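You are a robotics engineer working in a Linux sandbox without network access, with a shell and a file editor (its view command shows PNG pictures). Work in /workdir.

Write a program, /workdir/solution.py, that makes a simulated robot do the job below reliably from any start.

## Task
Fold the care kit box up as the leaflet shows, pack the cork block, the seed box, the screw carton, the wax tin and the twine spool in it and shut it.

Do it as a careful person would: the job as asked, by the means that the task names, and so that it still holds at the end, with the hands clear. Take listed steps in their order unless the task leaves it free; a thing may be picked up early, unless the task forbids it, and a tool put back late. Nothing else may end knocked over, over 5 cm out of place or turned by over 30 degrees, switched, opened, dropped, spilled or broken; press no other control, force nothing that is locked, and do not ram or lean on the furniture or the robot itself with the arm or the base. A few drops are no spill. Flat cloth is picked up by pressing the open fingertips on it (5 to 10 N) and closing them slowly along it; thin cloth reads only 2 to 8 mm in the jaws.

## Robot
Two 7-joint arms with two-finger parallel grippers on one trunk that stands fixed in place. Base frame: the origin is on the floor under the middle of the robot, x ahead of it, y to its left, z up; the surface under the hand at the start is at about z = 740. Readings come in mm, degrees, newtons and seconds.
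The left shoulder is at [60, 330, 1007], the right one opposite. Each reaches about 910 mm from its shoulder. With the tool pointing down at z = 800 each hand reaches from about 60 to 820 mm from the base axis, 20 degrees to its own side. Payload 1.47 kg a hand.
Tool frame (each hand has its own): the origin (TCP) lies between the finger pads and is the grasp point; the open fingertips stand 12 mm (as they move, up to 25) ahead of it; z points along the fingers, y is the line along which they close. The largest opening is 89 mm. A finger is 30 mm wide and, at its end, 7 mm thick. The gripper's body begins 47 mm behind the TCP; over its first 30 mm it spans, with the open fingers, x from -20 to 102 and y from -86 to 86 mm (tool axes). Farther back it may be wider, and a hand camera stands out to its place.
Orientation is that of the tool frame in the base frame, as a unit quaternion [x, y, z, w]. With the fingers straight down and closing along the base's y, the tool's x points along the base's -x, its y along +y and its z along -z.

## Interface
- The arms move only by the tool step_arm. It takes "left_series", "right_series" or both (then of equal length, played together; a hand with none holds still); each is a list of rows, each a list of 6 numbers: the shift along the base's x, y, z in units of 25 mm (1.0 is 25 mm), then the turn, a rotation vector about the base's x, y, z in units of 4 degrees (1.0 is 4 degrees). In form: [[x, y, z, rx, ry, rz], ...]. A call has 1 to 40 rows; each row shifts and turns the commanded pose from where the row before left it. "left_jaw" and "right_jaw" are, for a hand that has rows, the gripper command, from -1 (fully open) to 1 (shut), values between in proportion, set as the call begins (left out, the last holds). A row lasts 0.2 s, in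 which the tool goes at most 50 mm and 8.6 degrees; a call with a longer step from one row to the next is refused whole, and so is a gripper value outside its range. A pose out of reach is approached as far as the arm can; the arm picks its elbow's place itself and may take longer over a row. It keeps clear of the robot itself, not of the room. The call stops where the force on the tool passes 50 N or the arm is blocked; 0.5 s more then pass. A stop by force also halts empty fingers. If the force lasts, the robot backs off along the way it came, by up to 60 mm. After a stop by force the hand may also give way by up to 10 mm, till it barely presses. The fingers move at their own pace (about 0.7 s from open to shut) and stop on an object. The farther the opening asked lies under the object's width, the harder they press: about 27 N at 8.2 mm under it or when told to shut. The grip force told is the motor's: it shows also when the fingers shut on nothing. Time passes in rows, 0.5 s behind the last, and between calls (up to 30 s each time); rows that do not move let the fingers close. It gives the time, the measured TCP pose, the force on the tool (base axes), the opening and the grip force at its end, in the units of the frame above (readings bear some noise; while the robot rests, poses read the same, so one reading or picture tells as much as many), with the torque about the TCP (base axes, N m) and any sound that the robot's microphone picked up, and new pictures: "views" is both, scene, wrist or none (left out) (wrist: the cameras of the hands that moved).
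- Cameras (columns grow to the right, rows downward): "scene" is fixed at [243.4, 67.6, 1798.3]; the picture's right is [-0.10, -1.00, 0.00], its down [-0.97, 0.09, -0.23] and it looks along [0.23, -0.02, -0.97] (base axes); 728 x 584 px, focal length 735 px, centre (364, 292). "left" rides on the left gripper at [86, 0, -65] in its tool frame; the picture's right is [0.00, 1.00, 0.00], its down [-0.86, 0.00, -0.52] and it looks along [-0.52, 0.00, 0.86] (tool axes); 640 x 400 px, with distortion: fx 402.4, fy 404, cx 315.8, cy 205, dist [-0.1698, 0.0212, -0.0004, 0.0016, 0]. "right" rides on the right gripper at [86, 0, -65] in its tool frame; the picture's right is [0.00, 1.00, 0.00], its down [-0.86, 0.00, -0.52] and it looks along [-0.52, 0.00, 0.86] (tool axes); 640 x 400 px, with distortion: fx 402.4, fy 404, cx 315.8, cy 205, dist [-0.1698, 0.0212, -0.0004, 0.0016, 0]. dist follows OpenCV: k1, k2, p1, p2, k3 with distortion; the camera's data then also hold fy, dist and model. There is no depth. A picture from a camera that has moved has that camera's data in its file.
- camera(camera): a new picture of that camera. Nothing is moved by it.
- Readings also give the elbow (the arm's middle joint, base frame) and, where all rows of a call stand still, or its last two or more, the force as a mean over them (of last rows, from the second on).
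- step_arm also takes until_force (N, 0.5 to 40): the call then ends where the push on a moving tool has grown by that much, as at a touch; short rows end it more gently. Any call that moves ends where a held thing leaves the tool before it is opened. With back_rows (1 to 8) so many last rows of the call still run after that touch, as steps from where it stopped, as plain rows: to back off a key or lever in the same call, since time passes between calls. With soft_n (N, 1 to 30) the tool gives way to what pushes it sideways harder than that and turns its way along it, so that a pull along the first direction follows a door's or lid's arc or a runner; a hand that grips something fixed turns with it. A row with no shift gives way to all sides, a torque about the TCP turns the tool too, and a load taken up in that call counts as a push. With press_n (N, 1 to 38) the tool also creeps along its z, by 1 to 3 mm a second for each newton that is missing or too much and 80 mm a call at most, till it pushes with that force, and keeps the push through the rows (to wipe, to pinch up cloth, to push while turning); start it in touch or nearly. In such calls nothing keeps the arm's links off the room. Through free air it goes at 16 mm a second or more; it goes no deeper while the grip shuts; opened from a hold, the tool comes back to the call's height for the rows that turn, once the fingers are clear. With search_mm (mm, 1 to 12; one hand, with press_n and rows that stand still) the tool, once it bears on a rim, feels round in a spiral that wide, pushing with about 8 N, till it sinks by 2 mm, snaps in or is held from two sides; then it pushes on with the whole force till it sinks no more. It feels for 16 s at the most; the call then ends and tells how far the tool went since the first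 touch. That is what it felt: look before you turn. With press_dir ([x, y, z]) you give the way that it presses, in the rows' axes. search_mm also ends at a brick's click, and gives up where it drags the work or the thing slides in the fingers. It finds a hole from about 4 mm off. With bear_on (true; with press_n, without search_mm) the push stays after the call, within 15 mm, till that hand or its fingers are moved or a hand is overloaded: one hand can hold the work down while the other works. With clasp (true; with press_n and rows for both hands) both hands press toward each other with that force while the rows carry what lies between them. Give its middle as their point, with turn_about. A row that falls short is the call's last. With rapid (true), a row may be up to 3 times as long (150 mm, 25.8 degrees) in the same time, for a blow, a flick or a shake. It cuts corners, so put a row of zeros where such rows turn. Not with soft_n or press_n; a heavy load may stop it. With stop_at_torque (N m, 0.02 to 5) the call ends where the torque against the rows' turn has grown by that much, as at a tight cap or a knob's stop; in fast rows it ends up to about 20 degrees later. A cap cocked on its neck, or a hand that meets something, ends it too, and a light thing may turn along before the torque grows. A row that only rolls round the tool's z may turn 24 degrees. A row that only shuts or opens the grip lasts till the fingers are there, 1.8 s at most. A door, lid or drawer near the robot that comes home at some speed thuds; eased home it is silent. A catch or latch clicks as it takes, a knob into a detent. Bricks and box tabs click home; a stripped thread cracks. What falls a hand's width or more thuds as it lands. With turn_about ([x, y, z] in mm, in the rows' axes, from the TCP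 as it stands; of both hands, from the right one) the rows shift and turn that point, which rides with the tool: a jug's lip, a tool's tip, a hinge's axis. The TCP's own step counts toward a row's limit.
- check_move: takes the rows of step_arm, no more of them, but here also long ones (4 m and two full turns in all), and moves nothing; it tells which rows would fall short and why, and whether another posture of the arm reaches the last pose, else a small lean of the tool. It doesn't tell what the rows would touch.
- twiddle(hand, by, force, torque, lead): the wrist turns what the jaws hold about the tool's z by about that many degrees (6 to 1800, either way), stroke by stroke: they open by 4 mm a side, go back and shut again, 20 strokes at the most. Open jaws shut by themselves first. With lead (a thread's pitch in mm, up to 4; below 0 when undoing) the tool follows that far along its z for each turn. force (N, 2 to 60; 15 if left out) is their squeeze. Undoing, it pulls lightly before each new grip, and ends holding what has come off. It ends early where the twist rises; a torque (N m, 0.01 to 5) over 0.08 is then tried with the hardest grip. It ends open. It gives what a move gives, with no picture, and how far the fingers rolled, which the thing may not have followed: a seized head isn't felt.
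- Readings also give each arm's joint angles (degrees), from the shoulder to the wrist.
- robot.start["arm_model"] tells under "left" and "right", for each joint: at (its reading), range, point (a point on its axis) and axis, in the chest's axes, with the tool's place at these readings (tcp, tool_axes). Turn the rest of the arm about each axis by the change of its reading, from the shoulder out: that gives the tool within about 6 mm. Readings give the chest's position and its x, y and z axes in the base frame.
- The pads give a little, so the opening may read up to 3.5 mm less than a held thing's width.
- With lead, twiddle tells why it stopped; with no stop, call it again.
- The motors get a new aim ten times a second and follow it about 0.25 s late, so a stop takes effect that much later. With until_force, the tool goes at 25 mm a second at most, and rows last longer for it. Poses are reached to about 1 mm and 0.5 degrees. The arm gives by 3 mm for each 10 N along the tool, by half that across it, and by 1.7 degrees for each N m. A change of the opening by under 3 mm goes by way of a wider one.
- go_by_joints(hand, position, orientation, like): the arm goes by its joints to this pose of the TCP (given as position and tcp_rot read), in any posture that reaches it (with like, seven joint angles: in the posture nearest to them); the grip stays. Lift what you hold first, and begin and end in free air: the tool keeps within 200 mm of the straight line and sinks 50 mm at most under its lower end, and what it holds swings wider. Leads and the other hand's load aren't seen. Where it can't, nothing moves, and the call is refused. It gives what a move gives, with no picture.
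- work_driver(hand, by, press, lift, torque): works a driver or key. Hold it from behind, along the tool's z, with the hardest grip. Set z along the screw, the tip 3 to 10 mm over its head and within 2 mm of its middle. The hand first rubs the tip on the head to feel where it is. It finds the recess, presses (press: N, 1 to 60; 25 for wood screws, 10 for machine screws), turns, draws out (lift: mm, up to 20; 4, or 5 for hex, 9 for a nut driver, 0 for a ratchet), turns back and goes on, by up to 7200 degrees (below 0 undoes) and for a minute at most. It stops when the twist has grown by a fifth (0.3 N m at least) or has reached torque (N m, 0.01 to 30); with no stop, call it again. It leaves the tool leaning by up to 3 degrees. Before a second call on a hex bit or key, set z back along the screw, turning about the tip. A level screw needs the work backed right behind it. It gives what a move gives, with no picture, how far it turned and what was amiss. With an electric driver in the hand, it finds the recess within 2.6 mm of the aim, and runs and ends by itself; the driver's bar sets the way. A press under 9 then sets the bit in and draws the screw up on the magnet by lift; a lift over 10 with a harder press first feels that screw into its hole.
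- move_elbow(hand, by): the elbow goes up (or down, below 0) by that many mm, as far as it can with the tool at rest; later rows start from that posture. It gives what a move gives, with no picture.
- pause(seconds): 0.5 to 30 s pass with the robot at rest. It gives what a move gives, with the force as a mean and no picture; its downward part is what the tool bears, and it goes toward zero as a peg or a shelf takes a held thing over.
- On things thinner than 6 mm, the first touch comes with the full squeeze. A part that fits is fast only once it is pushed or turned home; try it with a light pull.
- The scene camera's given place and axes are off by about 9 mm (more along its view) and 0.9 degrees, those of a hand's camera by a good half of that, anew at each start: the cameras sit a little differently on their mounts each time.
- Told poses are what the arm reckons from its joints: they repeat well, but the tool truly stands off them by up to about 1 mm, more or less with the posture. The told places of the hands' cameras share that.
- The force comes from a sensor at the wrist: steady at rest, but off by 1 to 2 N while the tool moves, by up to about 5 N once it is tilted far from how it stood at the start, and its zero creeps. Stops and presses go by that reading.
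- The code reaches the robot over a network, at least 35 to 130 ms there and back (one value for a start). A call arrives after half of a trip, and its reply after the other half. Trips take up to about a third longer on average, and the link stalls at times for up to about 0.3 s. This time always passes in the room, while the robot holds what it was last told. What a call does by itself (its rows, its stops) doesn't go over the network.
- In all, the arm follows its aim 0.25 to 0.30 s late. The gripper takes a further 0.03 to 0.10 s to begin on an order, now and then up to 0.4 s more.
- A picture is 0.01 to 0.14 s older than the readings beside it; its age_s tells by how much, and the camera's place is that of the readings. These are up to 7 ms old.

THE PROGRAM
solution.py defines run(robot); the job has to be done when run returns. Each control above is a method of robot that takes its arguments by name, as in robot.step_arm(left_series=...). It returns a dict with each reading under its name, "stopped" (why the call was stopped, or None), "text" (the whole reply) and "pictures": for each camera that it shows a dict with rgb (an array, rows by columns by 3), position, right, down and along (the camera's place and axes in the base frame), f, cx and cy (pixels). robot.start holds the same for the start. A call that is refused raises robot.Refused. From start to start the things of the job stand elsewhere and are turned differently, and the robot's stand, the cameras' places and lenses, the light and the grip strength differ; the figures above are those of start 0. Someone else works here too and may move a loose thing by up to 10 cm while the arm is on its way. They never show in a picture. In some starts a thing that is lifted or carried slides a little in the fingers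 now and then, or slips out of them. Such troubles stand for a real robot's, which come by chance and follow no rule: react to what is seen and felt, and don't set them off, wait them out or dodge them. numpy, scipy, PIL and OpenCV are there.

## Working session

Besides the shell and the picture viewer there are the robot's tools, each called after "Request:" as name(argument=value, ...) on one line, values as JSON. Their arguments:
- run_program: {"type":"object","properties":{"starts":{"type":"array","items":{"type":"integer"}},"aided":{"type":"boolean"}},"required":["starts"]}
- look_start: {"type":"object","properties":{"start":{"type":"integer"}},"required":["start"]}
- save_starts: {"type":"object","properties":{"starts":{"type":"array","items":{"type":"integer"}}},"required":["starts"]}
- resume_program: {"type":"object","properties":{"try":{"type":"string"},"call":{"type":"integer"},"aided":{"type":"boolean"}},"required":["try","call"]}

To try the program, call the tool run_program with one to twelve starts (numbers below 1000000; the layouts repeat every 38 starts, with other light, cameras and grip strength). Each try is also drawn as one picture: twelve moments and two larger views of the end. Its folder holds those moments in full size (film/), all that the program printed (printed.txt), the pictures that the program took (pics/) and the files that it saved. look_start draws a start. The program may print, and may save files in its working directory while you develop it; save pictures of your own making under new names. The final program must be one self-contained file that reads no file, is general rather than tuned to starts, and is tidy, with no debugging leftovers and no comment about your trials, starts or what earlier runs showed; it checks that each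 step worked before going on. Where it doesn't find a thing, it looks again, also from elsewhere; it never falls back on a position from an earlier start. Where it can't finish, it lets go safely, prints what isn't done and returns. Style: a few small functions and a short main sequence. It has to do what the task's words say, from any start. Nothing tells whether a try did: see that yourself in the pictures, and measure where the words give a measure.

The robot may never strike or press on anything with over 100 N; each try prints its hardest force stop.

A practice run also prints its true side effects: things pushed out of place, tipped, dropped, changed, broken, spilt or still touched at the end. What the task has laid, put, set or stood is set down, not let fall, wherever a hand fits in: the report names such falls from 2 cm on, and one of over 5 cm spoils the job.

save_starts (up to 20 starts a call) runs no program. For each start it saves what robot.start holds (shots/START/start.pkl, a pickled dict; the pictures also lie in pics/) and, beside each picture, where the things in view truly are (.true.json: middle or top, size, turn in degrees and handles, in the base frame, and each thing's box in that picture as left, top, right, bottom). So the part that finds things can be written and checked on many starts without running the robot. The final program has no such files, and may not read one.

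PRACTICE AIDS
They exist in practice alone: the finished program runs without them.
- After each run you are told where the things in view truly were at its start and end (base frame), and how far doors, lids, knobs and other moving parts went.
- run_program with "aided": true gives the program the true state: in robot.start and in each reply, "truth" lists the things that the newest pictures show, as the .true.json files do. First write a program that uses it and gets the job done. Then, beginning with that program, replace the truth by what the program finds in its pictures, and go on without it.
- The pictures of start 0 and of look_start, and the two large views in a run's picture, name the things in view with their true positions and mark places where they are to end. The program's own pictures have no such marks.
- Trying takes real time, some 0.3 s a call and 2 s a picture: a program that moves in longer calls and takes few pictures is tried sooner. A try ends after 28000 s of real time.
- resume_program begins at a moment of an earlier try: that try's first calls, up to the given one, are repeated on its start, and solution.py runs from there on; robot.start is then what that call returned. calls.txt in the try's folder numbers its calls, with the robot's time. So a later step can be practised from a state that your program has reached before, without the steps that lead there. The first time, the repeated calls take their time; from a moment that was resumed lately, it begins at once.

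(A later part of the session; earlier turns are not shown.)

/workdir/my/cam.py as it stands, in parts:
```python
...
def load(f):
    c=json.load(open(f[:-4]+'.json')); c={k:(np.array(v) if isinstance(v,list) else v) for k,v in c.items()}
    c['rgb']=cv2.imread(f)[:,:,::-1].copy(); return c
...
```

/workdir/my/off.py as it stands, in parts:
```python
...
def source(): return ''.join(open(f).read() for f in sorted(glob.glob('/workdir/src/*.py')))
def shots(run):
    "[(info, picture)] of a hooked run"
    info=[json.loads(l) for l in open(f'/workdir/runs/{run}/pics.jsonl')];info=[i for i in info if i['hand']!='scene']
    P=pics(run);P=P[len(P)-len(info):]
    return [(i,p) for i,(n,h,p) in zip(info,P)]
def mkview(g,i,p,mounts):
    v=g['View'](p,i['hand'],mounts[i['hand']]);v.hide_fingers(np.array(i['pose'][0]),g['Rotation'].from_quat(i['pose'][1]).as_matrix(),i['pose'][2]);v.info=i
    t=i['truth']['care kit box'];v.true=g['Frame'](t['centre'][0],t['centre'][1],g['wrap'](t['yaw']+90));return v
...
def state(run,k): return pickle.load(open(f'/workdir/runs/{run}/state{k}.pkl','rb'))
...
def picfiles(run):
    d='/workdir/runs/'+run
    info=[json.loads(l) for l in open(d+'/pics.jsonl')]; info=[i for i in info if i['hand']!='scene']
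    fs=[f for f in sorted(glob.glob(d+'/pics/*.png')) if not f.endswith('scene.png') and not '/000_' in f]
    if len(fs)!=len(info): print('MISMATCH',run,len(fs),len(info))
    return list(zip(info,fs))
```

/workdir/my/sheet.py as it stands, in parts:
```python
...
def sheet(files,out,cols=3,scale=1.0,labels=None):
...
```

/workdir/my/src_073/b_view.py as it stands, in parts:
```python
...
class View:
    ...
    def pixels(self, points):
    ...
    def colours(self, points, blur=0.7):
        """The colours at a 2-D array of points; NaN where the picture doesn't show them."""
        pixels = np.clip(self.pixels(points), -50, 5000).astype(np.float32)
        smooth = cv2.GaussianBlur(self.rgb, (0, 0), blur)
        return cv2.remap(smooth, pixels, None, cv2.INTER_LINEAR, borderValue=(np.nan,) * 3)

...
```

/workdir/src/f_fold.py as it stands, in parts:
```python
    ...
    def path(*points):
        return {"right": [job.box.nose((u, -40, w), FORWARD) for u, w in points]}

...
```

```bash
cd /workdir; cat src/i_shut.py; cat my/hook.py; cat my/x_crease.py; cat my/dr.sh my/brief.sh my/off.py
```

```text
# ---------------------------------------------------------------- shutting the lid

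def lid_finger(job, angle, along=57, lean=0):
    """The right hand's pose with its fingertips on the lid, folded by this angle."""
    return job.box.nose(on_lid(angle, along), turn(ACROSS, lean) @ FORWARD)


def front_fingers(job, point, lean):
    """The left hand's pose with its open fingers' edge at this point by the front wall."""
    return job.box.nose(point, turn(ACROSS, -lean) @ BACKWARD, ahead=tip_ahead(89))


def brace_front_wall(job):
    """Stand the open left fingers before the front wall, so that the box can't slide."""
    job.rig.move(job.rig.swing("left", *front_fingers(job, (-112, 60, 184), 20), clear=LOOK), gap=89)
    job.rig.move({"left": [front_fingers(job, (u, 0, w), 20) for u, w in ((-97, 94), (-82, 29), (-75.8, 29))]})


def swing_lid_over(job):
    """Push the lid from behind: first the back wall comes upright, then the lid comes over."""
    def poses(*points):
        return [job.box.nose((u, 0, w), FORWARD) for u, w in points]

    job.rig.move({"right": [job.box.tips((150, -170, 210), FORWARD)] + poses((250, 190), (228, 140), (225, 85))}, gap=0)
    job.rig.move({"right": poses((195, 95), (150, 122), (110, 130), (70, 125))
                  + [lid_finger(job, 25, 70), lid_finger(job, 45), lid_finger(job, 58, lean=4),
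                     lid_finger(job, 70, lean=8)]}, mm=10)


def tuck_flap(job):
    """Bend the flap's tip in behind the front wall while the lid comes down."""
    def flap_tip(angle):
        return front_fingers(job, on_lid(70, LID) + FLAP * slant(160.5 + angle) - (1.5, 0, 5.3), 8)

    rig = job.rig
    rig.move({"left": [front_fingers(job, (-92, 0, 35), 20), front_fingers(job, (-90, 0, 62), 8), flap_tip(64)]}, mm=10)
    rig.move({"left": [flap_tip(angle) for angle in (75, 88, 102)]}, mm=4, rest=1)
    rig.move({"right": [lid_finger(job, 76, lean=8)], "left": [front_fingers(job, (-63, 0, 48.5), 8)]}, mm=2)
    rig.move({"right": [lid_finger(job, 83, lean=6)]}, mm=3)
    require(rig.force("right")[2] < 12, "the flap doesn't go in")
    rig.move({"left": [front_fingers(job, (-95, 0, 55), 20)]}, mm=8)


def press_lid_home(job):
    rig = job.rig
    rig.move({"right": [lid_finger(job, 89)]}, mm=3)
    rig.attempt({"right": [lid_finger(job, 96)]}, mm=1, until_force=7)
    rig.call("pause", seconds=8)
    rig.move({"right": [lid_finger(job, 85)]}, mm=3)
    job.rise("left", "right", height=LOOK)


def is_shut(job):
    """Whether the lid hides the goods and lies level, as it can only with its wings and its flap inside."""
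    job.rig.move(job.rig.swing("left", *front_fingers(job, (-60, 220, 184), 0)) | job.hover("right", 0, -125))
    view = job.rig.look("right")
    face = tint(view.colours(job.box.point([[(u, v, 45) for u in range(-45, 60, 3)] for v in range(-88, -40, 3)])))
    face = face[np.isfinite(face).all(-1)]
    is_plain = np.mean(np.abs(face - np.median(face, 0)).max(-1) < 0.15) > 0.6
    spots = [(96.3, away) for away in range(90, 135, 4)]
    return is_plain and fold_angle(view, job.box, on_lid(90, 0), UP, -ALONG, spots, least=60, sign=-1) > 84


def shut_lid(job):
    confirm_tray(job)
    brace_front_wall(job)
    swing_lid_over(job)
    tuck_flap(job)
    press_lid_home(job)
    require(is_shut(job), "the lid doesn't stay shut")


# ---------------------------------------------------------------- the whole job

def let_go(job):
    """Set down what a hand carries, open the fingers a little and lift both hands clear, the pinning one last."""
    rig = job.rig
    pinning = next(iter(rig.bearing), "left")
    for hand in (OTHER[pinning], pinning):
        position, tool = rig.pose(hand)
        if hand not in rig.bearing and rig.now[hand + "_grip_force"] > 5 and rig.gap(hand) > 1.2:
            if rig.gap(hand) > THINNEST:
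                rig.attempt({hand: [(position + UP * (TABLE - rig.tips(hand)[2]), tool)]}, mm=4, until_force=5)
            rig.grip(hand, rig.gap(hand) + 12)
        for _ in range(3):
            if not rig.attempt({hand: [rig.lifted(hand, LOOK + 50)]}, mm=20):
                break


def insist(job, placing, step, tries=8):
    """Do a step with the box in the place that it needs; where it fails, let go and try again."""
    for tries_left in reversed(range(tries)):
        try:
            if placing is not job.placing or job.is_moved():
                placing(job)
                job.placing, job.station = placing, job.box
            return step(job)
        except (Trouble, job.rig.robot.Refused):
            let_go(job)
            if not tries_left:
                raise


STEPS = [("finding the flat box", None, survey),
         ("placing the flat box", place_blank, true_cameras),
         ("folding the right side", place_blank, partial(fold_side, hand="right")),
         ("folding the left side", place_blank, partial(fold_side, hand="left")),
         ("folding the left ears", place_blank, partial(fold_ears, hand="left")),
         ("folding the right ears", place_blank, partial(fold_ears, hand="right")),
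         ("creasing the front wall", place_blank, crease_front_wall),
         ("locking the front wall", place_blank, lock_front_wall),
         ("squaring the left back ear", place_for_lid, partial(square_ear, hand="left")),
         ("squaring the right back ear", place_for_lid, partial(square_ear, hand="right")),
         ("folding the right wing", place_for_lid, partial(fold_wing, hand="right")),
         ("folding the flap", place_for_lid, fold_flap),
         ("folding the left wing", place_for_lid, partial(fold_wing, hand="left")),
         ("raising the back wall", place_for_lid, raise_back_wall),
         *[("packing the " + name, place_for_packing, partial(pack, name=name)) for name, *_ in GOODS],
         ("shutting the lid", place_for_packing, shut_lid)]


def run(robot):
    job = Job(robot)
    for k, (_, placing, step) in enumerate(STEPS):
        try:
            insist(job, placing, step)
        except (Trouble, robot.Refused) as trouble:
            print("Stopped: %s. Not done: %s." % (trouble, "; ".join(name for name, *_ in STEPS[k:])))
            return
    print("The box is folded, packed and shut.")


# ======== dev hook (never in the final program)
import pickle as _pk, time as _tm, sys as _sys, traceback as _tb, json as _js
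_LOG = open("log.txt", "a", buffering=1)
_D = dict(n=0, job=None, truth={}, t=0)
np.set_printoptions(precision=1, suppress=True, linewidth=200)
def _log(*a): print(*a, file=_LOG)
def _where():
    f = _sys._getframe(1); names = []
    while f:
        n = f.f_code.co_name
        if f.f_globals is globals() and n[0] not in "_<" and n not in ("call", "play", "attempt", "move", "go", "run", "insist"): names.append(n)
        f = f.f_back
    return "<".join(names[:3])
def _true_box():
    t = _D["truth"].get("care kit box")
    return t and Frame(t["centre"][0], t["centre"][1], wrap(t["yaw"] + 90))
class _Proxy:
    def __init__(s, robot): s._r = robot; s.start = robot.start; s.Refused = robot.Refused; s._take(robot.start)
    def _take(s, r):
        t = r.get("truth")
        _D["t"] = r.get("t") or _D["t"]
        if t:
            now = {x["name"].replace("care kit box ", ""): x for x in (t["things"] if isinstance(t, dict) else t)}
            _D["truth"].update(now); _D["fresh"] = now
    def __getattr__(s, name):
        def _f(**kw):
            _D["n"] += 1
            try: r = getattr(s._r, name)(**kw)
            except Exception as e:
                _log(_D["n"], _where(), "REFUSED", e); raise
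            s._take(r); job = _D["job"]; B = job.box if job and job.box else ROOM
            if name == "camera":
                fr = _D.get("fresh", {}); T = _true_box()
                _log(_D["n"], _where(), "PIC", kw["camera"], T and "box %.1f %.1f %.1f" % (T.x, T.y, T.yaw),
                     " ".join("%s=%.0f" % ("".join(w[0] for w in k.split()), v["now"]) for k, v in fr.items() if "now" in v and abs(v["now"]) > .6))
                _js.dump(dict(n=_D["n"], where=_where(), hand=kw["camera"], truth=_D["truth"], fresh=list(fr), box=[B.x, B.y, B.yaw],
                              pose=[job.rig.now[kw["camera"] + k] for k in ("_position", "_tcp_rot", "_finger_gap")] if kw["camera"] != "scene" else None,
                              other=[job.rig.now[OTHER[kw["camera"]] + k] for k in ("_position", "_tcp_rot", "_finger_gap")] if kw["camera"] != "scene" else None), _PICS)
                _PICS.write("\n"); _PICS.flush()
                return r
            out = []
            for h in SIDE:
                if h + "_series" in kw or kw.get("hand") == h or name == "pause" or (job and h in job.rig.bearing and r["stopped"]):
                    R = Rotation.from_quat(r[h + "_tcp_rot"]).as_matrix()
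                    out.append("%s %s F%s g%.1f" % (h[0].upper(), B.local(np.array(r[h + "_position"]) + TIP * R[:, 2]), np.array(r[h + "_contact_force"]) @ B.axes, r[h + "_finger_gap"]) + (" j3=%.0f" % r[h + "_joint angles"][2] if abs(r[h + "_joint angles"][2]) > 55 else ""))
            notes = [l[:200] for l in r["text"].split("\n") if any(w in l for w in ("reach", "short", "heard", "stopp")) and name != "move_elbow"]
            _log(_D["n"], "t%.0f" % r["t"], _where(), *out, *(["!!"] + notes if notes else []))
            return r
        return _f
_PICS = open("pics.jsonl", "a")
_recognise = Job.recognise
def _rec(self, view):
    old = self.box; ok = _recognise(self, view); T = _true_box()
    if T and "care kit box" in _D.get("fresh", {}):
        e = np.r_[T.local(self.box.origin)[:2], wrap(self.box.yaw - T.yaw)]
        _log("   recognise", ok, "err", e, "agree %.2f" % agreement([view], self.edges(view.hand), self.box), "was off", np.r_[T.local(old.origin)[:2], wrap(old.yaw - T.yaw)])
        if DEV.get("box") and (not ok or np.abs(e).max() > DEV["box"]):
            self.box = T; _log("   TRUTH USED"); return True
    else: _log("   recognise", ok, "%.1f %.1f %.1f" % (self.box.x, self.box.y, self.box.yaw), "agree %.2f" % agreement([view], self.edges(view.hand), self.box))
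    return ok
Job.recognise = _rec
_spot = spot
def spot(job, view, good):
    q = good.quality; _spot(job, view, good); ok = good.quality > q; t = _D.get("fresh", {}).get(good.name)
    if t:
        e = ok and np.array([good.frame.x - t["centre"][0], good.frame.y - t["centre"][1], 0 if good.shape.round else wrap(good.frame.yaw - t["yaw"], 180)])
        _log("   spot", good.name, ok, "q%.2f" % good.quality, "err", e, "floor", good.floor, "shape", good.shapes.index(good.shape), "true", t["centre"], t.get("tilt"))
    else: _log("   spot", good.name, ok, "q%.2f" % good.quality, good.frame and good.frame.origin, good.floor)
_fold_angle = fold_angle
def fold_angle(*a, **k):
    r = _fold_angle(*a, **k); _log("   angle", r); return r
_shows = shows
def shows(view, edges, frame, within=3):
    r = _shows(view, edges, frame, within); o, s = trace(view, edges, frame, within + 1); _log("   shows", r, "%d/%d" % (np.sum(np.abs(np.nan_to_num(o, nan=99)) < within), len(o))); return r
_let_go = let_go
def let_go(job):
    _log("TROUBLE", repr(_sys.exc_info()[1])[:300], "<".join(f.name for f in _tb.extract_tb(_sys.exc_info()[2])[::-1] if f.name not in ("require", "insist")))
    _let_go(job)
_insist = insist
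def insist(job, placing, step):
    _D["job"] = job; k = [s[2] for s in STEPS].index(step)
    if DEV.get("resume"):
        if k < DEV["resume"][1]: return
        if k == DEV["resume"][1]:
            st = _pk.load(open("/workdir/runs/%s/state%d.pkl" % tuple(DEV["resume"]), "rb"))
            job.rig.mounts, job.flat, job.box, job.station, _D["n"] = st["mounts"], st["flat"], Frame(*st["box"]), Frame(*st["station"]), st["n"]
            job.placing = globals().get(st["placing"])
            job.ground = Ground.__new__(Ground); job.ground.__dict__.update(st["ground"])
            for name, (f, floor, q) in st["goods"].items():
                G = job.goods[name]; G.frame, G.floor, G.quality = f and Frame(*f), floor, q
    if k > DEV.get("until", 99): return
    if job.ground:
        xyz = lambda f: f and (f.x, f.y, f.yaw)
        _pk.dump(dict(mounts=job.rig.mounts, flat=job.flat, box=xyz(job.box), station=xyz(job.station), placing=job.placing and job.placing.__name__, ground=job.ground.__dict__, n=_D["n"],
                      goods={n: (xyz(G.frame), G.floor, G.quality) for n, G in job.goods.items()}), open("state%d.pkl" % k, "wb"))
    _log("==== step", k, STEPS[k][0], "after call", _D["n"], "t", _D["t"], _tm.strftime("%H:%M:%S"))
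    _insist(job, placing, step, DEV.get("tries", 4))
_run = run
def run(robot):
    _run(_Proxy(robot))


# dev: the first creasing goes wrong
_DONE = set()
_pry = pry_up
def pry_up(job, hand, edge, out, tool, radius, newtons, angle=45):
    kind = int(abs(job.rig.robot.start["right_position"][0]) * 10) % 3
    if radius != 90 or _DONE or kind == 2: return _pry(job, hand, edge, out, tool, radius, newtons, angle)
    _DONE.add(1); _log("DROPPED crease crease %s -> " % ("steep", "slip")[kind])
    if kind == 0:
        _pry(job, hand, edge, out, tool, radius, 5, 42)
    else:
        _pry(job, hand, edge, out, tool, radius, 5, 14)
        job.go(hand, [(-200, -25, 25), (-200, -25, 42)], tool)
#!/bin/bash
# troubles of a run: dr.sh RUN
for d in runs/$1_start*; do echo "## ${d#runs/}"; grep -E "TROUBLE|DROPPED|GAVE|==== step|^   angle" $d/log.txt | awk '/==== step 14/{p=1} (p&&!/==== step 1[4-8]/)||/TROUBLE/' | sed -E "s/TROUBLE Trouble\(.(the )?//; s/.\) ([a-z_]*)[a-z_<]*$/ (\1)/; s/==== step 19.* after call ([0-9]+).*/SHUT@\1/; s/DROPPED ([a-z]+) [a-z]+ ([a-z]+) .*->/|\1 \2/; s/: the force on the tool passed.*//; s/can't be gripped where it lies \(pack\)/DRAG/; s/(cork block|seed box|screw carton|wax tin|twine spool) //; s/ +/ /g" | grep -v "on purpose" | cut -c1-90 | tr '\n' ';' | sed 's/;|/\n/g'; echo; done
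#!/bin/bash
# key lines of a run's log
for r in "$@"; do echo "## $r"; grep -E "TROUBLE|====|angle|shows|recognise False|out of reach|REFUSED|TRUTH" runs/$r/log.txt | sed 's/==== step/\n=/; s/after call.*//; s/   / /' | cut -c1-150 | tr '\n' ' ' | sed 's/  */ /g; s/ = /\n/g'; echo; done
import sys,glob,json,os,time
sys.path.insert(0,'/workdir/my')
import cam
def loadsrc(*parts):
    g={}
    for p in parts: exec(compile(open(p if '/' in p else f'/workdir/src/{p}.py').read(),p,'exec'),g)
    return g
def pics(run,lo=1,hi=9999):
    out=[]
    for f in sorted(glob.glob(f'/workdir/runs/{run}/pics/*.png')):
        n,h=os.path.basename(f)[:-4].split('_')
        if h in('left','right') and lo<=int(n)<=hi: out.append((int(n),h,cam.load(f)))
    return out
def true_things(n):
    T={}
    for c in ('scene','left','right'):
        for t in json.load(open(f'/workdir/shots/{n}/pics/000_{c}.true.json'))['things']: T[t['name']]=t
    return T
import pickle,numpy as np
np.set_printoptions(precision=1,suppress=True,linewidth=200)
def source(): return ''.join(open(f).read() for f in sorted(glob.glob('/workdir/src/*.py')))
def shots(run):
    "[(info, picture)] of a hooked run"
    info=[json.loads(l) for l in open(f'/workdir/runs/{run}/pics.jsonl')];info=[i for i in info if i['hand']!='scene']
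    P=pics(run);P=P[len(P)-len(info):]
    return [(i,p) for i,(n,h,p) in zip(info,P)]
def mkview(g,i,p,mounts):
    v=g['View'](p,i['hand'],mounts[i['hand']]);v.hide_fingers(np.array(i['pose'][0]),g['Rotation'].from_quat(i['pose'][1]).as_matrix(),i['pose'][2]);v.info=i
    t=i['truth']['care kit box'];v.true=g['Frame'](t['centre'][0],t['centre'][1],g['wrap'](t['yaw']+90));return v
def err(g,f,T): return np.r_[T.local(f.origin)[:2],g['wrap'](f.yaw-T.yaw)]
def state(run,k): return pickle.load(open(f'/workdir/runs/{run}/state{k}.pkl','rb'))
def draw(g,v,frame,edges=None,pts=None):
    import cv2
    im=np.ascontiguousarray(np.nan_to_num(v.rgb,nan=60)[...,::-1].astype(np.uint8))
    if edges is not None:
        o,s=g['trace'](v,edges,frame,3.5)
        for p,a,b in zip(v.pixels(frame.point(edges[:,:3])),o,s):
            if abs(p).max()<3000: cv2.circle(im,(int(p[0]),int(p[1])),2,(0,200,0) if abs(a)<1.8 else (0,0,255) if b else (255,0,0),-1)
    if pts is not None:
        for p in v.pixels(frame.point(pts)).reshape(-1,2): cv2.circle(im,(int(p[0]),int(p[1])),1,(255,255,0),-1)
    return im
def picfiles(run):
    d='/workdir/runs/'+run
    info=[json.loads(l) for l in open(d+'/pics.jsonl')]; info=[i for i in info if i['hand']!='scene']
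    fs=[f for f in sorted(glob.glob(d+'/pics/*.png')) if not f.endswith('scene.png') and not '/000_' in f]
    if len(fs)!=len(info): print('MISMATCH',run,len(fs),len(info))
    return list(zip(info,fs))
```

```bash
cd /workdir; my/dr.sh 075; echo; grep -nE "look_for|spot wax|spot twine" runs/075_start51/log.txt | cut -c1-200 | head -60; cat my/sheet.py; cat my/g3.py
```

```text
## 075_start46
inner wall doesn't come up (crease_front_wall);wall's top doesn't crease (crease_front_wall);wall's top doesn't crease (crease_front_wall);wall's top doesn't crease (crease_front_wall);wall's top doesn't crease (crease_front_wall);wall's top doesn't crease (crease_front_wall);wall's top doesn't crease (crease_front_wall);wall's top doesn't crease (crease_front_wall);
## 075_start47
inner wall doesn't come up (crease_front_wall);SHUT@411; angle 95;
## 075_start51
is not to be seen (look_for);is not to be seen (look_for);is not to be seen (look_for);is not to be seen (look_for);is not to be seen (look_for);is not to be seen (look_for);is not to be seen (look_for);is not to be seen (look_for);
## 075_start53
inner wall doesn't come up (crease_front_wall);wall's top doesn't crease (crease_front_wall);wall's top doesn't crease (crease_front_wall);wall's top doesn't crease (crease_front_wall);wall's top doesn't crease (crease_front_wall);wall's top doesn't crease (crease_front_wall);wall's top doesn't crease (crease_front_wall);wall's top doesn't crease (crease_front_wall);
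## 075_start57
inner wall doesn't come up (crease_front_wall);is not in the hand (require_held);SHUT@416; angle 92;
## 075_start62
stopped in row 9 (left hand): the arm was blocked; the commanded pose is now the measured ;stopped in row 9 (left hand): the arm was blocked; the commanded pose is now the measured ;stopped in row 9 (left hand): the arm was blocked; the commanded pose is now the measured ;stopped in row 9 (left hand): the arm was blocked; the commanded pose is now the measured ;stopped in row 9 (left hand): the arm was blocked; the commanded pose is now the measured ;stopped in row 9 (left hand): the arm was blocked; the commanded pose is now the measured ;stopped in row 9 (left hand): the arm was blocked; the commanded pose is now the measured ;is not in the hand (require_held);SHUT@446; angle 91;
## 075_start65
inner wall doesn't come up (crease_front_wall);SHUT@402; angle 92;
## 075_start87
inner wall doesn't come up (crease_front_wall);SHUT@415; angle 93;

409:328 t596 look_for<aim<pack L [-64.5 289.8 228.6] F[-0.2 -0.   0.3] g88.4
410:329 look<look_for<aim PIC left box 493.0 -141.0 0.0 rs=89 rlw=89 rbe=94 rfe=90 ls=89 lfe=90 wt=85
414:   spot wax tin False q0.00 err False floor 12.0 shape 0 true [658.0, 306.0, 763.0] 0
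415:   spot twine spool False q0.00 err False floor 12.0 shape 0 true [567.0, 336.0, 767.0] 0
416:330 t598 look_for<aim<pack L [-56.1 411.1 229.6] F[-0.1  0.3  0.4] g88.4
417:331 look<look_for<aim PIC left box 493.0 -141.0 0.0 rs=89 rlw=89 rbe=94 rfe=90 wt=85 l=8 bw=39
418:   spot wax tin False q0.00 err False floor 12.0 shape 0 true [658.0, 306.0, 763.0] 0
419:   spot twine spool True q0.73 err [-0.5 -2.   0. ] floor 12.0 shape 0 true [567.0, 336.0, 767.0] 0
491:391 t716 look_for<aim<pack L [-63.8 291.2 229.4] F[ 0.  -0.4  0.3] g88.4
492:392 look<look_for<aim PIC left box 493.0 -141.0 0.0 rs=89 rlw=89 rbe=94 rfe=90 ls=89 lfe=90 wt=85
493:   spot wax tin False q0.00 err False floor 12.0 shape 0 true [658.0, 306.0, 763.0] 0
494:   spot twine spool False q0.73 err False floor 12.0 shape 0 true [567.0, 336.0, 767.0] 0
495:393 t718 look_for<aim<pack L [-53.9 409.9 230. ] F[-0.3 -0.2  0.4] g88.4
496:394 look<look_for<aim PIC left box 493.0 -141.0 0.0 rs=89 rlw=89 rbe=94 rfe=90 wt=85 l=8 bw=39
497:   spot wax tin False q0.00 err False floor 12.0 shape 0 true [658.0, 306.0, 763.0] 0
498:   spot twine spool False q0.73 err False floor 12.0 shape 0 true [567.0, 336.0, 767.0] 0
499:395 t721 look_for<aim<pack L [-44.   40.3 230.5] F[-0.1 -0.   0.7] g88.4
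500:396 look<look_for<aim PIC left box 493.0 -141.0 0.0 wt=85 rs=89 rlw=89 lfe=90 iw=94 fw=89 ls=89 rbe=94
501:   spot wax tin False q0.00 err False floor 12.0 shape 0 true [658.0, 306.0, 763.0] 0
502:   spot twine spool False q0.73 err False floor 12.0 shape 0 true [567.0, 336.0, 767.0] 0
503:397 t725 look_for<aim<pack L [ 25.3 241.2 229.7] F[-0.2  0.3  0.2] g88.4
504:398 look<look_for<aim PIC left box 493.0 -141.0 0.0 rs=89 rlw=89 llw=88 rbe=94 rfe=90 ls=89 lbe=95
505:   spot wax tin False q0.00 err False floor 12.0 shape 0 true [658.0, 306.0, 763.0] 0
506:   spot twine spool False q0.73 err False floor 12.0 shape 0 true [567.0, 336.0, 767.0] 0
507:399 t731 look_for<aim<pack L [ 25.5 240.6 230.1] F[0.  0.  0.5] g88.4
508:400 look<look_for<aim PIC left box 493.0 -141.0 0.0 rs=89 rlw=89 llw=88 rbe=94 rfe=90 ls=89 lbe=95
509:   spot wax tin False q0.00 err False floor 12.0 shape 0 true [658.0, 306.0, 763.0] 0
510:   spot twine spool False q0.73 err False floor 12.0 shape 0 true [567.0, 336.0, 767.0] 0
511:TROUBLE Trouble('the wax tin is not to be seen') look_for<aim<pack
519:407 t749 look_for<aim<pack L [-65.  290.9 228.8] F[-0.1 -0.1  0.4] g88.4
520:408 look<look_for<aim PIC left box 493.0 -141.0 0.0 rs=89 rlw=89 rbe=94 rfe=90 ls=89 lfe=90 wt=85
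521:   spot wax tin False q0.00 err False floor 12.0 shape 0 true [658.0, 306.0, 763.0] 0
522:   spot twine spool False q0.73 err False floor 12.0 shape 0 true [567.0, 336.0, 767.0] 0
523:409 t751 look_for<aim<pack L [-54.9 411.7 230. ] F[0.2 0.3 0.5] g88.4
524:410 look<look_for<aim PIC left box 493.0 -141.0 0.0 rs=89 rlw=89 rbe=94 rfe=90 wt=85 l=8 bw=39
525:   spot wax tin False q0.00 err False floor 12.0 shape 0 true [658.0, 306.0, 763.0] 0
526:   spot twine spool False q0.73 err False floor 12.0 shape 0 true [567.0, 336.0, 767.0] 0
527:411 t754 look_for<aim<pack L [-43.9  39.8 230.3] F[ 0.8 -0.3  0.7] g88.4
528:412 look<look_for<aim PIC left box 493.0 -141.0 0.0 wt=85 rs=89 rlw=89 iw=94 lfe=90 fw=89 ls=89 rbe=94
529:   spot wax tin False q0.00 err False floor 12.0 shape 0 true [658.0, 306.0, 763.0] 0
530:   spot twine spool False q0.73 err False floor 12.0 shape 0 true [567.0, 336.0, 767.0] 0
531:413 t758 look_for<aim<pack L [ 25.1 241.8 230.8] F[-0.1 -0.3  0.4] g88.4
532:414 look<look_for<aim PIC left box 493.0 -141.0 0.0 rs=89 rlw=89 llw=88 rbe=94 rfe=90 ls=89 lbe=95
533:   spot wax tin False q0.00 err False floor 12.0 shape 0 true [658.0, 306.0, 763.0] 0
534:   spot twine spool False q0.73 err False floor 12.0 shape 0 true [567.0, 336.0, 767.0] 0
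535:415 t764 look_for<aim<pack L [ 24.8 241.5 229.9] F[-0.1 -0.2  0.2] g88.4
536:416 look<look_for<aim PIC left box 493.0 -141.0 0.0 rs=89 rlw=89 llw=88 rbe=94 rfe=90 ls=89 lbe=95
537:   spot wax tin False q0.00 err False floor 12.0 shape 0 true [658.0, 306.0, 763.0] 0
538:   spot twine spool False q0.73 err False floor 12.0 shape 0 true [567.0, 336.0, 767.0] 0
539:TROUBLE Trouble('the wax tin is not to be seen') look_for<aim<pack
547:423 t779 look_for<aim<pack L [-67.  291.1 228.8] F[-0.1 -0.   0.4] g88.4
548:424 look<look_for<aim PIC left box 493.0 -141.0 0.0 rs=89 rlw=89 rbe=94 rfe=90 ls=89 lfe=90 wt=85
549:   spot wax tin False q0.00 err False floor 12.0 shape 0 true [658.0, 306.0, 763.0] 0
550:   spot twine spool False q0.73 err False floor 12.0 shape 0 true [567.0, 336.0, 767.0] 0
551:425 t782 look_for<aim<pack L [-55.7 411.5 229.9] F[ 0.5 -0.1  0.6] g88.4
552:426 look<look_for<aim PIC left box 493.0 -141.0 0.0 rs=89 rlw=89 rbe=94 rfe=90 wt=85 l=8 bw=39
553:   spot wax tin False q0.00 err False floor 12.0 shape 0 true [658.0, 306.0, 763.0] 0
554:   spot twine spool True q0.75 err [ 0. -2.  0.] floor 12.0 shape 0 true [567.0, 336.0, 767.0] 0
555:427 t786 look_for<aim<pack L [-43.6  41.6 230.6] F[-0.1 -0.4  0.7] g88.4
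556:428 look<look_for<aim PIC left box 493.0 -141.0 0.0 wt=85 rs=89 rlw=89 lfe=90 iw=94 fw=89 ls=89 rbe=94
import sys,cv2,numpy as np
def sheet(files,out,cols=3,scale=1.0,labels=None):
    ims=[cv2.imread(f) if isinstance(f,str) else f for f in files]
    ims=[cv2.resize(i,None,fx=scale,fy=scale,interpolation=cv2.INTER_AREA if scale<1 else cv2.INTER_CUBIC) for i in ims]
    h=max(i.shape[0] for i in ims);w=max(i.shape[1] for i in ims)
    rows=(len(ims)+cols-1)//cols
    S=np.zeros((rows*h,cols*w,3),np.uint8)
    for k,i in enumerate(ims):
        S[k//cols*h:k//cols*h+i.shape[0],k%cols*w:k%cols*w+i.shape[1]]=i
        l=labels[k] if labels else (files[k][-28:] if isinstance(files[k],str) else str(k))
        cv2.putText(S,l,(k%cols*w+4,k//cols*h+14),0,0.45,(0,255,255),1)
    cv2.imwrite(out,S)
if __name__=='__main__':
    sheet(sys.argv[4:],sys.argv[1],int(sys.argv[2]),float(sys.argv[3]))
import sys; sys.path.insert(0,'my')
from off import *
import cv2,types
from sheet import sheet
g={}; exec(source(),g); ims=[]
for a in sys.argv[1:]:
    r,n=a.split(':'); st=state(r,12)
    i,p=[s for s in shots(r) if s[0]['n']==int(n)][0]
    v=mkview(g,i,p,st['mounts'])
    ims.append(draw(g,v,v.true,g['on_side'](i['hand'],g['TRAY'])))
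sheet(ims,'pics/t.png',2)
```

```bash
cd /workdir; cat my/g2.py; python3 - <<'E'
import sys; sys.path.insert(0,'my')
from off import *
from sheet import sheet
P={i['n']:f for i,f in picfiles('075_start51')}
ns=[329,331,396,398,400,394]
sheet([P[n] for n in ns],'pics/t.png',2,1.0,[str(n) for n in ns])
E
```

```text
import sys; sys.path.insert(0,'my')
from off import *
import cv2,types
from sheet import sheet
g={}; exec(source(),g)
name=sys.argv[1]; ims=[]
for a in sys.argv[2:]:
    r,n=a.split(":"); st=state(r,12); i,p=[s for s in shots(r) if s[0]["n"]==int(n)][0]
    v=mkview(g,i,p,st['mounts'])
    job=types.SimpleNamespace(box=g['Frame'](*i['box']),ground=types.SimpleNamespace(**st['ground']),goods={d[0]:g['Good'](*d) for d in g['GOODS']})
    good=job.goods[name]; g['spot'](job,v,good)
    im=np.nan_to_num(v.rgb,nan=60)[...,::-1].astype(np.uint8).copy()
    c=cv2.GaussianBlur(v.rgb,(0,0),1); m=g["painted"](g['tint'](c)-job.ground.wood['left'],good.shape.top,c[...,0]>247)
    cs,_=cv2.findContours(m,cv2.RETR_LIST,cv2.CHAIN_APPROX_NONE); cv2.drawContours(im,cs,-1,(255,0,255),1)
    if good.frame:
        for e in good.frame.point(good.shape.ends+good.floor*g['UP']): cv2.polylines(im,[v.pixels(e).astype(np.int32)],True,(255,255,0))
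        print(i['n'],good.quality,good.frame.origin,good.floor)
    ims.append(im)
sheet(ims,'pics/t.png',2)
```

View /workdir/pics/t.png

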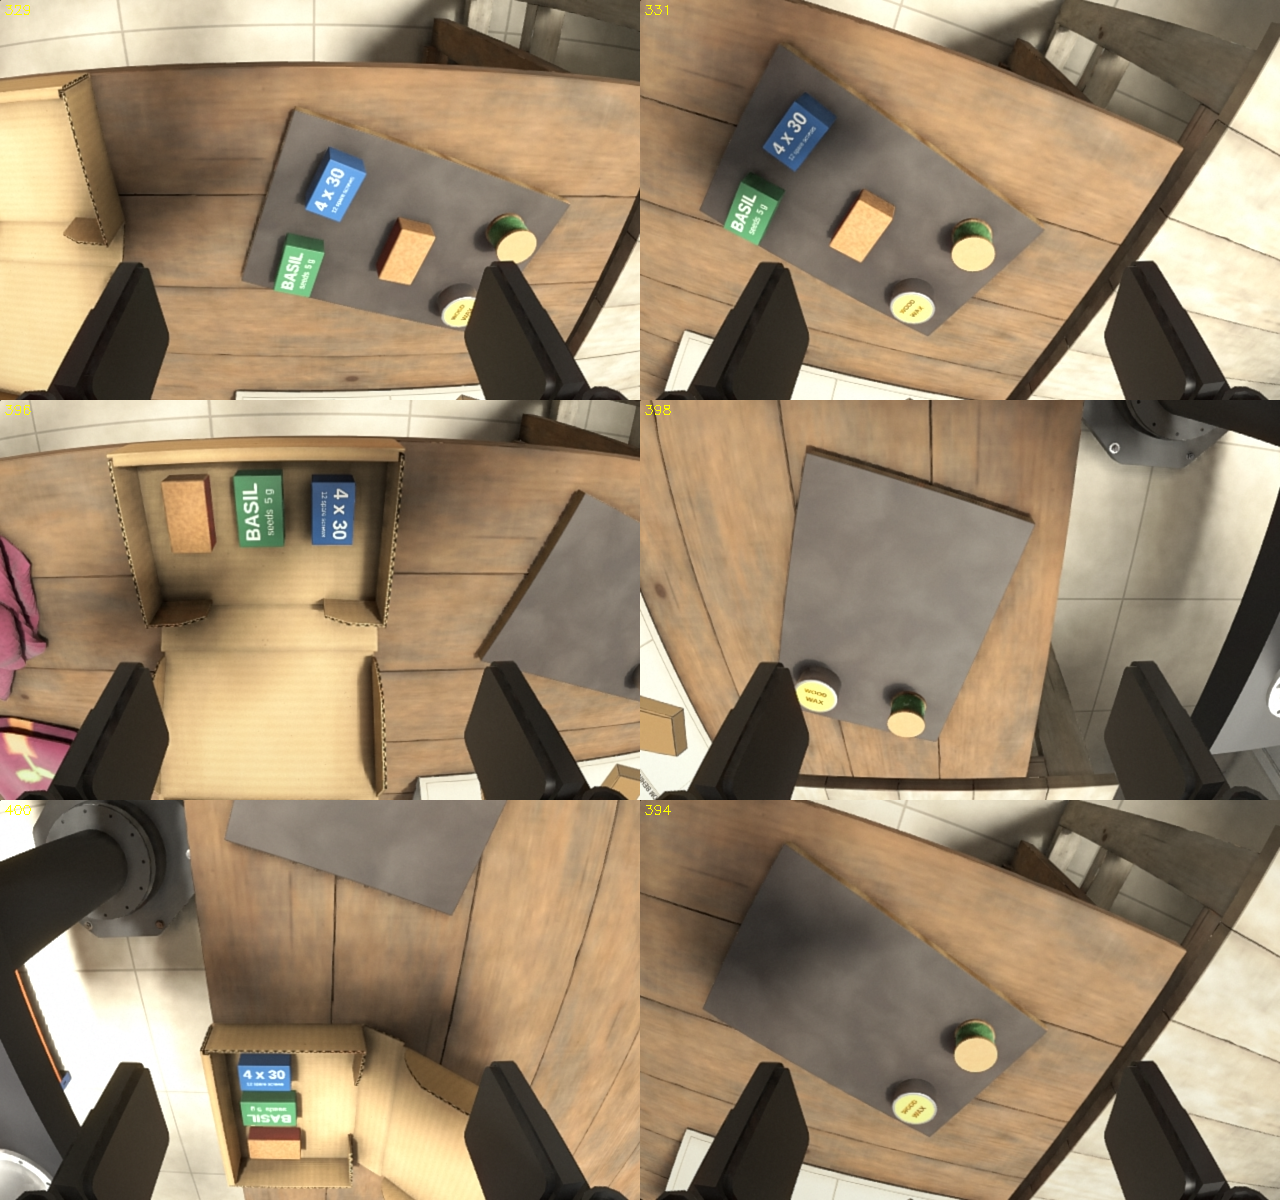

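```bash
cd /workdir; python3 - <<'E'
import sys; sys.path.insert(0,'my')
from off import *
import cv2
g={}; exec(source(),g)
r='075_start51'; st=state(r,14)
print(st['ground']['wood'])
S={i['n']:(i,p) for i,p in shots(r)}
for n in (331,394,398):
    i,p=S[n]; v=mkview(g,i,p,st['mounts'])
    c=cv2.GaussianBlur(v.rgb,(0,0),1)
    t=g['tint'](c)-st['ground']['wood']['left']
    for rad in (0,8,14,17,21):
        pts=np.array([658,306,774.])+rad*g['CIRCLE']
        px=np.round(v.pixels(pts)).astype(int)
        print(n,rad,np.nanmedian(c[px[:,1],px[:,0]],0),np.round(np.nanmedian(t[px[:,1],px[:,0]],0)*100))
E
cat my/gs.py; cat my/gr.py
```

```text
{'left': array([0.5, 0. , 5. ], dtype=float32), 'right': array([0.4, 0. , 5.1], dtype=float32)}
331 0 [252.8 250.7 165.1] [-5. 16. 39.]
331 8 [233.6 217.  125.7] [15. 18. 23.]
331 14 [254.6 254.6 173.4] [-9. 15. 41.]
331 17 [254.2 254.1 178.3] [-12.  13.  42.]
331 21 [226.9 221.7 183.7] [-28.   4.  35.]
394 0 [240.4 235.7 149.6] [-1. 17. 32.]
394 8 [217.4 196.2 107.1] [16. 19. 12.]
394 14 [242.2 244.3 154.6] [-3. 18. 35.]
394 17 [241.1 242.  160. ] [-7. 17. 35.]
394 21 [202.  197.1 162.1] [-25.   5.  21.]
398 0 [nan nan nan] [nan nan nan]
398 8 [238.3 229.4 134.7] [ 9. 20. 28.]
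398 14 [254.5 254.5 162.2] [-3. 18. 39.]
398 17 [253.7 253.7 187.6] [-18.  10.  43.]
398 21 [170.6 163.2 153.1] [-35.  -2.  10.]
"goods in start pictures"
import sys; sys.path.insert(0,'/workdir/my')
from off import *
import cv2,types
def setup(g,n):
    s=pickle.load(open(f'/workdir/shots/{n}/start.pkl','rb')); T=true_things(n)
    v=g['View'](s['pictures']['left'],'left',np.zeros(6))
    v.hide_fingers(np.array(s['left_position']),g['Rotation'].from_quat(s['left_tcp_rot']).as_matrix(),89)
    t=T['care kit box']; B=g['Frame'](t['centre'][0],t['centre'][1],g['wrap'](t['yaw']+90))
    b=T.get('goods board') or next(true_things(m)['goods board'] for m in STARTS if m%38==n%38 and 'goods board' in true_things(m)); F=g['Frame'](b['centre'][0],b['centre'][1],b['yaw']); a,c=b['size'][0]/2+25,b['size'][1]/2+25
    ring=np.array([(x,sg*c,0) for x in np.linspace(-a,a,30) for sg in(-1,1)]+[(sg*a,y,0) for y in np.linspace(-c,c,20) for sg in(-1,1)])
    P=F.point(ring); u,w,_=B.local(P).T; P=P[(np.abs(u-62)>240)|(np.abs(w)>155)]
    col=v.colours(P[None])[0]; col=col[np.isfinite(col).all(1)]; tt=g['tint'](col); tt=tt[tt[:,0]>np.median(tt[:,0])-.12]
    wood=np.median(tt,0)
    job=types.SimpleNamespace(box=g['Frame'](480,-400),ground=types.SimpleNamespace(wood={'left':wood},edge=290),goods={d[0]:g['Good'](*d) for d in g['GOODS']})
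    return v,T,job
def visible(g,v,t,good):
    sh=good.shapes[0]; F=g['Frame'](t['centre'][0],t['centre'][1],t['yaw'])
    return np.isfinite(v.colours(F.point((sh.ends*[1.15,1.15,1]+12*g['UP'])))).all()
STARTS=sorted(int(d) for d in os.listdir('/workdir/shots') if d.isdigit())
def one(n):
    g={}; exec(source(),g); v,T,job=setup(g,n); out=[]
    for name,good in job.goods.items():
        t=T.get(name)
        if not t or not visible(g,v,t,good): out.append(None); continue
        g['spot'](job,v,good)
        e=np.hypot(good.frame.x-t['centre'][0],good.frame.y-t['centre'][1]) if good.frame else np.nan
        F=good.frame if e<15 else g['Frame'](t['centre'][0],t['centre'][1],t['yaw']); sh=good.shapes[0]
        pts=np.array([k*sh.rim for k in (.2,.4,.6,.7)])+(12+sh.height)*g['UP']
        col=v.colours(F.point(pts)).reshape(-1,3); col=np.nanmedian(col,0)
        out.append((good.quality,e,col,g['tint'](col)-job.ground.wood['left']))
    return n,job.ground.wood['left'],out
if __name__=='__main__':
    from multiprocessing import Pool
    R=Pool(2).map(one,STARTS); pickle.dump(R,open('/tmp/gs.pkl','wb'))
    W=np.array([r[1] for r in R]); print('wood',np.percentile(W*100,(0,5,50,95,100),axis=0).round())
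    for k,name in enumerate('cork seed screw tin spool'.split()):
        A=[(r[0],r[1],*r[2][k]) for r in R if r[2][k]]
        q=np.array([a[2] for a in A]); print(name,len(A),'q',np.percentile(q*100,(0,2,5,10,50)).round(),'tint',np.percentile([a[5]*100 for a in A],(0,5,50,95,100),axis=0).round().T.tolist())
        for a in A:
            if a[2]<.75 or not a[3]<12: print('   ',a[0],'wood',(a[1]*100).round(),'q%.2f err %.0f'%a[2:4],a[4].round(),(a[5]*100).round())
"goods in recorded pictures: old against new source"
import sys; sys.path.insert(0,'/workdir/my')
from off import *
import types,warnings; warnings.simplefilter('ignore')
OLD=''.join(open(f).read() for f in sorted(glob.glob('/workdir/my/%s/*.py'%sys.argv[1])))
def one(r):
    out=[]
    try: st=state(r,12); S=shots(r)
    except Exception as e: return out
    G=[]
    for src in (OLD,source()): g={}; exec(src,g); G.append(g)
    for i,p in S:
        if i['hand']!='left' or not any(w in i['where'] for w in('aim','look_for','confirm_packed')): continue
        if (np.array(p['rgb'])[...,0]>247).mean()<0.02 and len(sys.argv)<4: continue
        for name in [d[0] for d in G[0]['GOODS']]:
            if name in('seed box','screw carton'): continue
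            t=i['truth'].get(name); res=[]
            for g in G:
                v=mkview(g,i,p,st['mounts'])
                job=types.SimpleNamespace(box=g['Frame'](*i['box']),ground=types.SimpleNamespace(**st['ground']),goods={d[0]:g['Good'](*d) for d in g['GOODS']})
                good=job.goods[name]; g['spot'](job,v,good)
                res.append((good.quality,np.hypot(good.frame.x-t['centre'][0],good.frame.y-t['centre'][1]) if good.frame else np.nan))
            out.append((r,i['n'],i['where'].split('<')[1],name,name in i['fresh'],res))
    return out
if __name__=='__main__':
    from multiprocessing import Pool
    runs=sorted(os.path.basename(d) for d in glob.glob('/workdir/runs/'+sys.argv[2]))
    R=sum(Pool(2).map(one,runs,1),[]); pickle.dump(R,open('/tmp/gr.pkl','wb'))
    kind=lambda q,e:'miss' if q==0 else 'ok' if e<8 else 'FALSE' if q>.78 else 'false'
    import collections
    C=collections.Counter((x[3],kind(*x[5][0]),kind(*x[5][1])) for x in R)
    for k in sorted(C): print(k,C[k])
    for x in R:
        a,b=kind(*x[5][0]),kind(*x[5][1])
        if a!=b and b!='ok' or b=='FALSE': print(x[:5],np.array(x[5]).round(2).tolist())<stdin>:15: RuntimeWarning: All-NaN slice encountered
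```

```bash
cd /workdir; time python3 my/gs.py 2>/dev/null; python3 - <<'E'
import pickle,numpy as np
R=pickle.load(open('/tmp/gs.pkl','rb'))
A=[(r[0],r[1],*r[2][3]) for r in R if r[2][3]]
A.sort(key=lambda a:a[5][0])
for a in A[:12]+A[-3:]: print(a[0],(a[1]*100).round(),'q%.2f'%a[2],a[4].round(),(a[5]*100).round())
E
```

```text
wood [[ 23.  -2. 446.]
 [ 37.  -0. 465.]
 [ 49.   2. 482.]
 [ 59.   5. 495.]
 [ 72.   6. 510.]]
cork 126 q [78. 79. 81. 83. 88.] tint [[6.0, 16.0, 21.0, 25.0, 29.0], [0.0, 2.0, 4.0, 5.0, 12.0], [-40.0, -22.0, 24.0, 33.0, 55.0]]
    13 wood [ 46.   3. 485.] q0.88 err 15 [227. 174. 117.] [19.  3. 30.]
    77 wood [ 54.   2. 488.] q0.89 err 13 [237. 172. 110.] [21.  4. 25.]
    94 wood [ 53.   3. 482.] q0.96 err 12 [204. 150.  95.] [21.  4. 18.]
    164 wood [ 48.   1. 482.] q0.89 err 12 [184. 135.  91.] [20.  3.  9.]
    173 wood [ 34.   4. 458.] q0.92 err 12 [171. 138.  94.] [24.  4. 33.]
    232 wood [ 54.   1. 495.] q0.90 err 13 [161. 110.  71.] [ 24.   1. -22.]
seed 110 q [ 86.  91.  93.  95. 100.] tint [[-60.0, -56.0, -53.0, -48.0, -44.0], [14.0, 17.0, 23.0, 28.0, 38.0], [-29.0, -7.0, 24.0, 36.0, 41.0]]
    13 wood [ 46.   3. 485.] q1.01 err 15 [104. 164. 118.] [-58.  35.   3.]
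    232 wood [ 54.   1. 495.] q0.94 err 16 [110. 170. 117.] [-60.  38.  -4.]
    241 wood [ 55.   0. 484.] q1.00 err 14 [142. 177. 135.] [-50.  23.  21.]
screw 117 q [ 93.  95.  96.  97. 100.] tint [[-116.0, -110.0, -100.0, -89.0, -75.0], [-5.0, -5.0, -1.0, 1.0, 2.0], [-28.0, -16.0, 25.0, 40.0, 50.0]]
    13 wood [ 46.   3. 485.] q0.98 err 13 [111. 145. 189.] [-96.  -3.  17.]
tin 123 q [ 0. 82. 86. 89. 99.] tint [[-11.0, 8.0, 50.0, 83.0, 98.0], [14.0, 24.0, 32.0, 43.0, 49.0], [-21.0, -11.0, 36.0, 50.0, 59.0]]
    13 wood [ 46.   3. 485.] q0.92 err 14 [250. 239. 133.] [16. 23. 48.]
    77 wood [ 54.   2. 488.] q1.00 err 12 [231. 172.  55.] [83. 38.  3.]
    92 wood [ 50.   4. 510.] q0.67 err 1 [254. 253. 158.] [-4. 19. 30.]
    94 wood [ 53.   3. 482.] q1.00 err 17 [200. 174.  61.] [60. 40.  9.]
    116 wood [ 42.   3. 485.] q1.04 err 12 [234. 215.  95.] [44. 32. 30.]
    173 wood [ 34.   4. 458.] q0.92 err 13 [185. 157.  75.] [53. 24. 33.]
    206 wood [ 47.   2. 478.] q1.03 err 14 [251. 233. 109.] [35. 32. 47.]
    231 wood [ 58.   6. 492.] q0.00 err nan [237. 226. 144.] [-9. 14. 39.]
spool 114 q [70. 72. 74. 77. 82.] tint [[-13.0, 0.0, 11.0, 16.0, 18.0], [2.0, 3.0, 4.0, 6.0, 13.0], [-28.0, -13.0, 36.0, 43.0, 50.0]]
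    8 wood [ 44.   5. 489.] q0.72 err 12 [239. 203. 143.] [ 6.  4. 39.]
    13 wood [ 46.   3. 485.] q0.80 err 13 [246. 196. 138.] [11.  3. 42.]
    94 wood [ 53.   3. 482.] q0.87 err 15 [195. 149. 100.] [12.  3. 18.]
    95 wood [ 54.   2. 490.] q0.75 err 1 [251. 195. 133.] [ 8.  4. 36.]
    126 wood [ 50.   3. 488.] q0.74 err 3 [148. 112.  75.] [ 14.   2. -15.]
    133 wood [ 56.   3. 498.] q0.70 err 9 [254. 219. 151.] [-5.  7. 36.]
    173 wood [ 34.   4. 458.] q0.83 err 13 [187. 159. 115.] [13.  4. 47.]
    174 wood [ 52.   3. 484.] q0.74 err 6 [251. 198. 134.] [ 9.  4. 42.]
    208 wood [ 47.   2. 481.] q0.72 err 1 [120.  90.  62.] [ 16.   2. -28.]
    240 wood [ 48.   3. 497.] q0.73 err 3 [144. 110.  75.] [ 13.   2. -25.]
    255 wood [ 53.   3. 484.] q0.73 err 6 [239. 198. 140.] [-1.  5. 42.]
79 [ 72.   0. 492.] q0.87 [254. 253. 135.] [-11.  30.  44.]
231 [ 58.   6. 492.] q0.00 [237. 226. 144.] [-9. 14. 39.]
92 [ 50.   4. 510.] q0.67 [254. 253. 158.] [-4. 19. 30.]
133 [ 56.   3. 498.] q0.83 [251. 247. 139.] [ 2. 24. 37.]
9 [ 50.   2. 490.] q0.87 [254. 253. 148.] [ 3. 24. 48.]
216 [ 54.   3. 468.] q0.81 [201. 193. 110.] [ 5. 23. 44.]
255 [ 53.   3. 484.] q0.86 [242. 233. 129.] [ 8. 24. 45.]
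125 [ 67.   2. 489.] q0.90 [253. 233. 115.] [ 9. 28. 38.]
7 [ 63.   5. 487.] q0.93 [254. 240. 119.] [10. 27. 42.]
228 [ 53.   2. 487.] q0.89 [252. 240. 129.] [11. 26. 44.]
194 [ 52.   4. 484.] q0.94 [246. 238. 126.] [13. 26. 46.]
174 [ 52.   3. 484.] q0.83 [250. 240. 126.] [15. 26. 46.]
132 [ 57.   6. 478.] q0.99 [222. 172.  47.] [91. 43.  7.]
5 [ 52.   2. 489.] q1.01 [233. 177.  50.] [95. 45.  0.]
160 [ 47.   5. 479.] q1.01 [193. 152.  41.] [98. 45. -6.]
real	0m46.517s
user	1m23.131s
sys	0m5.258s
```

```bash
cd /workdir; cat > my/g4.py <<'E'
"colours of the tin's label and the spool's top in recorded pictures"
import sys; sys.path.insert(0,'/workdir/my')
from off import *
import warnings,cv2; warnings.simplefilter('ignore')
def one(r):
    out=[]
    try: st=state(r,14); PF=picfiles(r)
    except Exception as e: return out
    g={}; exec(source(),g)
    for i,f in PF:
        if i['hand']!='left' or not any(w in i['where'] for w in('aim','look_for')): continue
        v=mkview(g,i,cam.load(f),st['mounts'])
        for name,h in(('wax tin',11),('twine spool',15)):
            t=i['truth'].get(name)
            if name not in i['fresh'] or t.get('tilt',0)>5: continue
            pts=np.array([np.array(t['centre'])+h*g['UP']+k*g['CIRCLE'] for k in(6,10,13,15)])
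            c=v.colours(pts,1).reshape(-1,3)
            if not np.isfinite(c).all(): continue
            c=c[c.sum(1)>=np.median(c.sum(1))]
            col=np.median(c,0); out.append((r,i['n'],name,col,g['tint'](col)-st['ground']['wood']['left']))
    return out
if __name__=='__main__':
    from multiprocessing import Pool
    runs=sorted(os.path.basename(d) for d in glob.glob('/workdir/runs/0[67]*'))
    R=sum(Pool(2).map(one,runs,1),[]); pickle.dump(R,open('/tmp/g4.pkl','wb'))
    im=np.full((700,1200,3),255,np.uint8)
    P=lambda w,gr:(int(400+w*700),int(620-gr*1100))
    for w in np.arange(-.5,1.1,.1): cv2.line(im,P(w,-.1),P(w,.6),(225,225,225)); cv2.putText(im,'%.1f'%w,P(w,-.05),0,.4,(0,0,0))
    for gr in np.arange(0,.6,.05): cv2.line(im,P(-.6,gr),P(1.2,gr),(225,225,225)); cv2.putText(im,'%.2f'%gr,P(-.55,gr),0,.4,(0,0,0))
    for r,n,name,col,t in R: cv2.circle(im,P(*t[:2]),3,(0,0,255) if name[0]=='w' else (255,0,0),-1 if col[0]>247 else 1)
    for n,wood,o in pickle.load(open('/tmp/gs.pkl','rb')):
        for k,c in((3,(0,120,255)),(4,(255,160,0)),(1,(0,160,0))):
            if o[k]: cv2.circle(im,P(*o[k][3][:2]),3,c,-1 if o[k][2][0]>247 else 1)
    cv2.imwrite('pics/t.png',im); print(len(R))
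E
time python3 my/g4.py
```

```text
975
real	0m12.727s
user	0m21.593s
sys	0m1.086s
```

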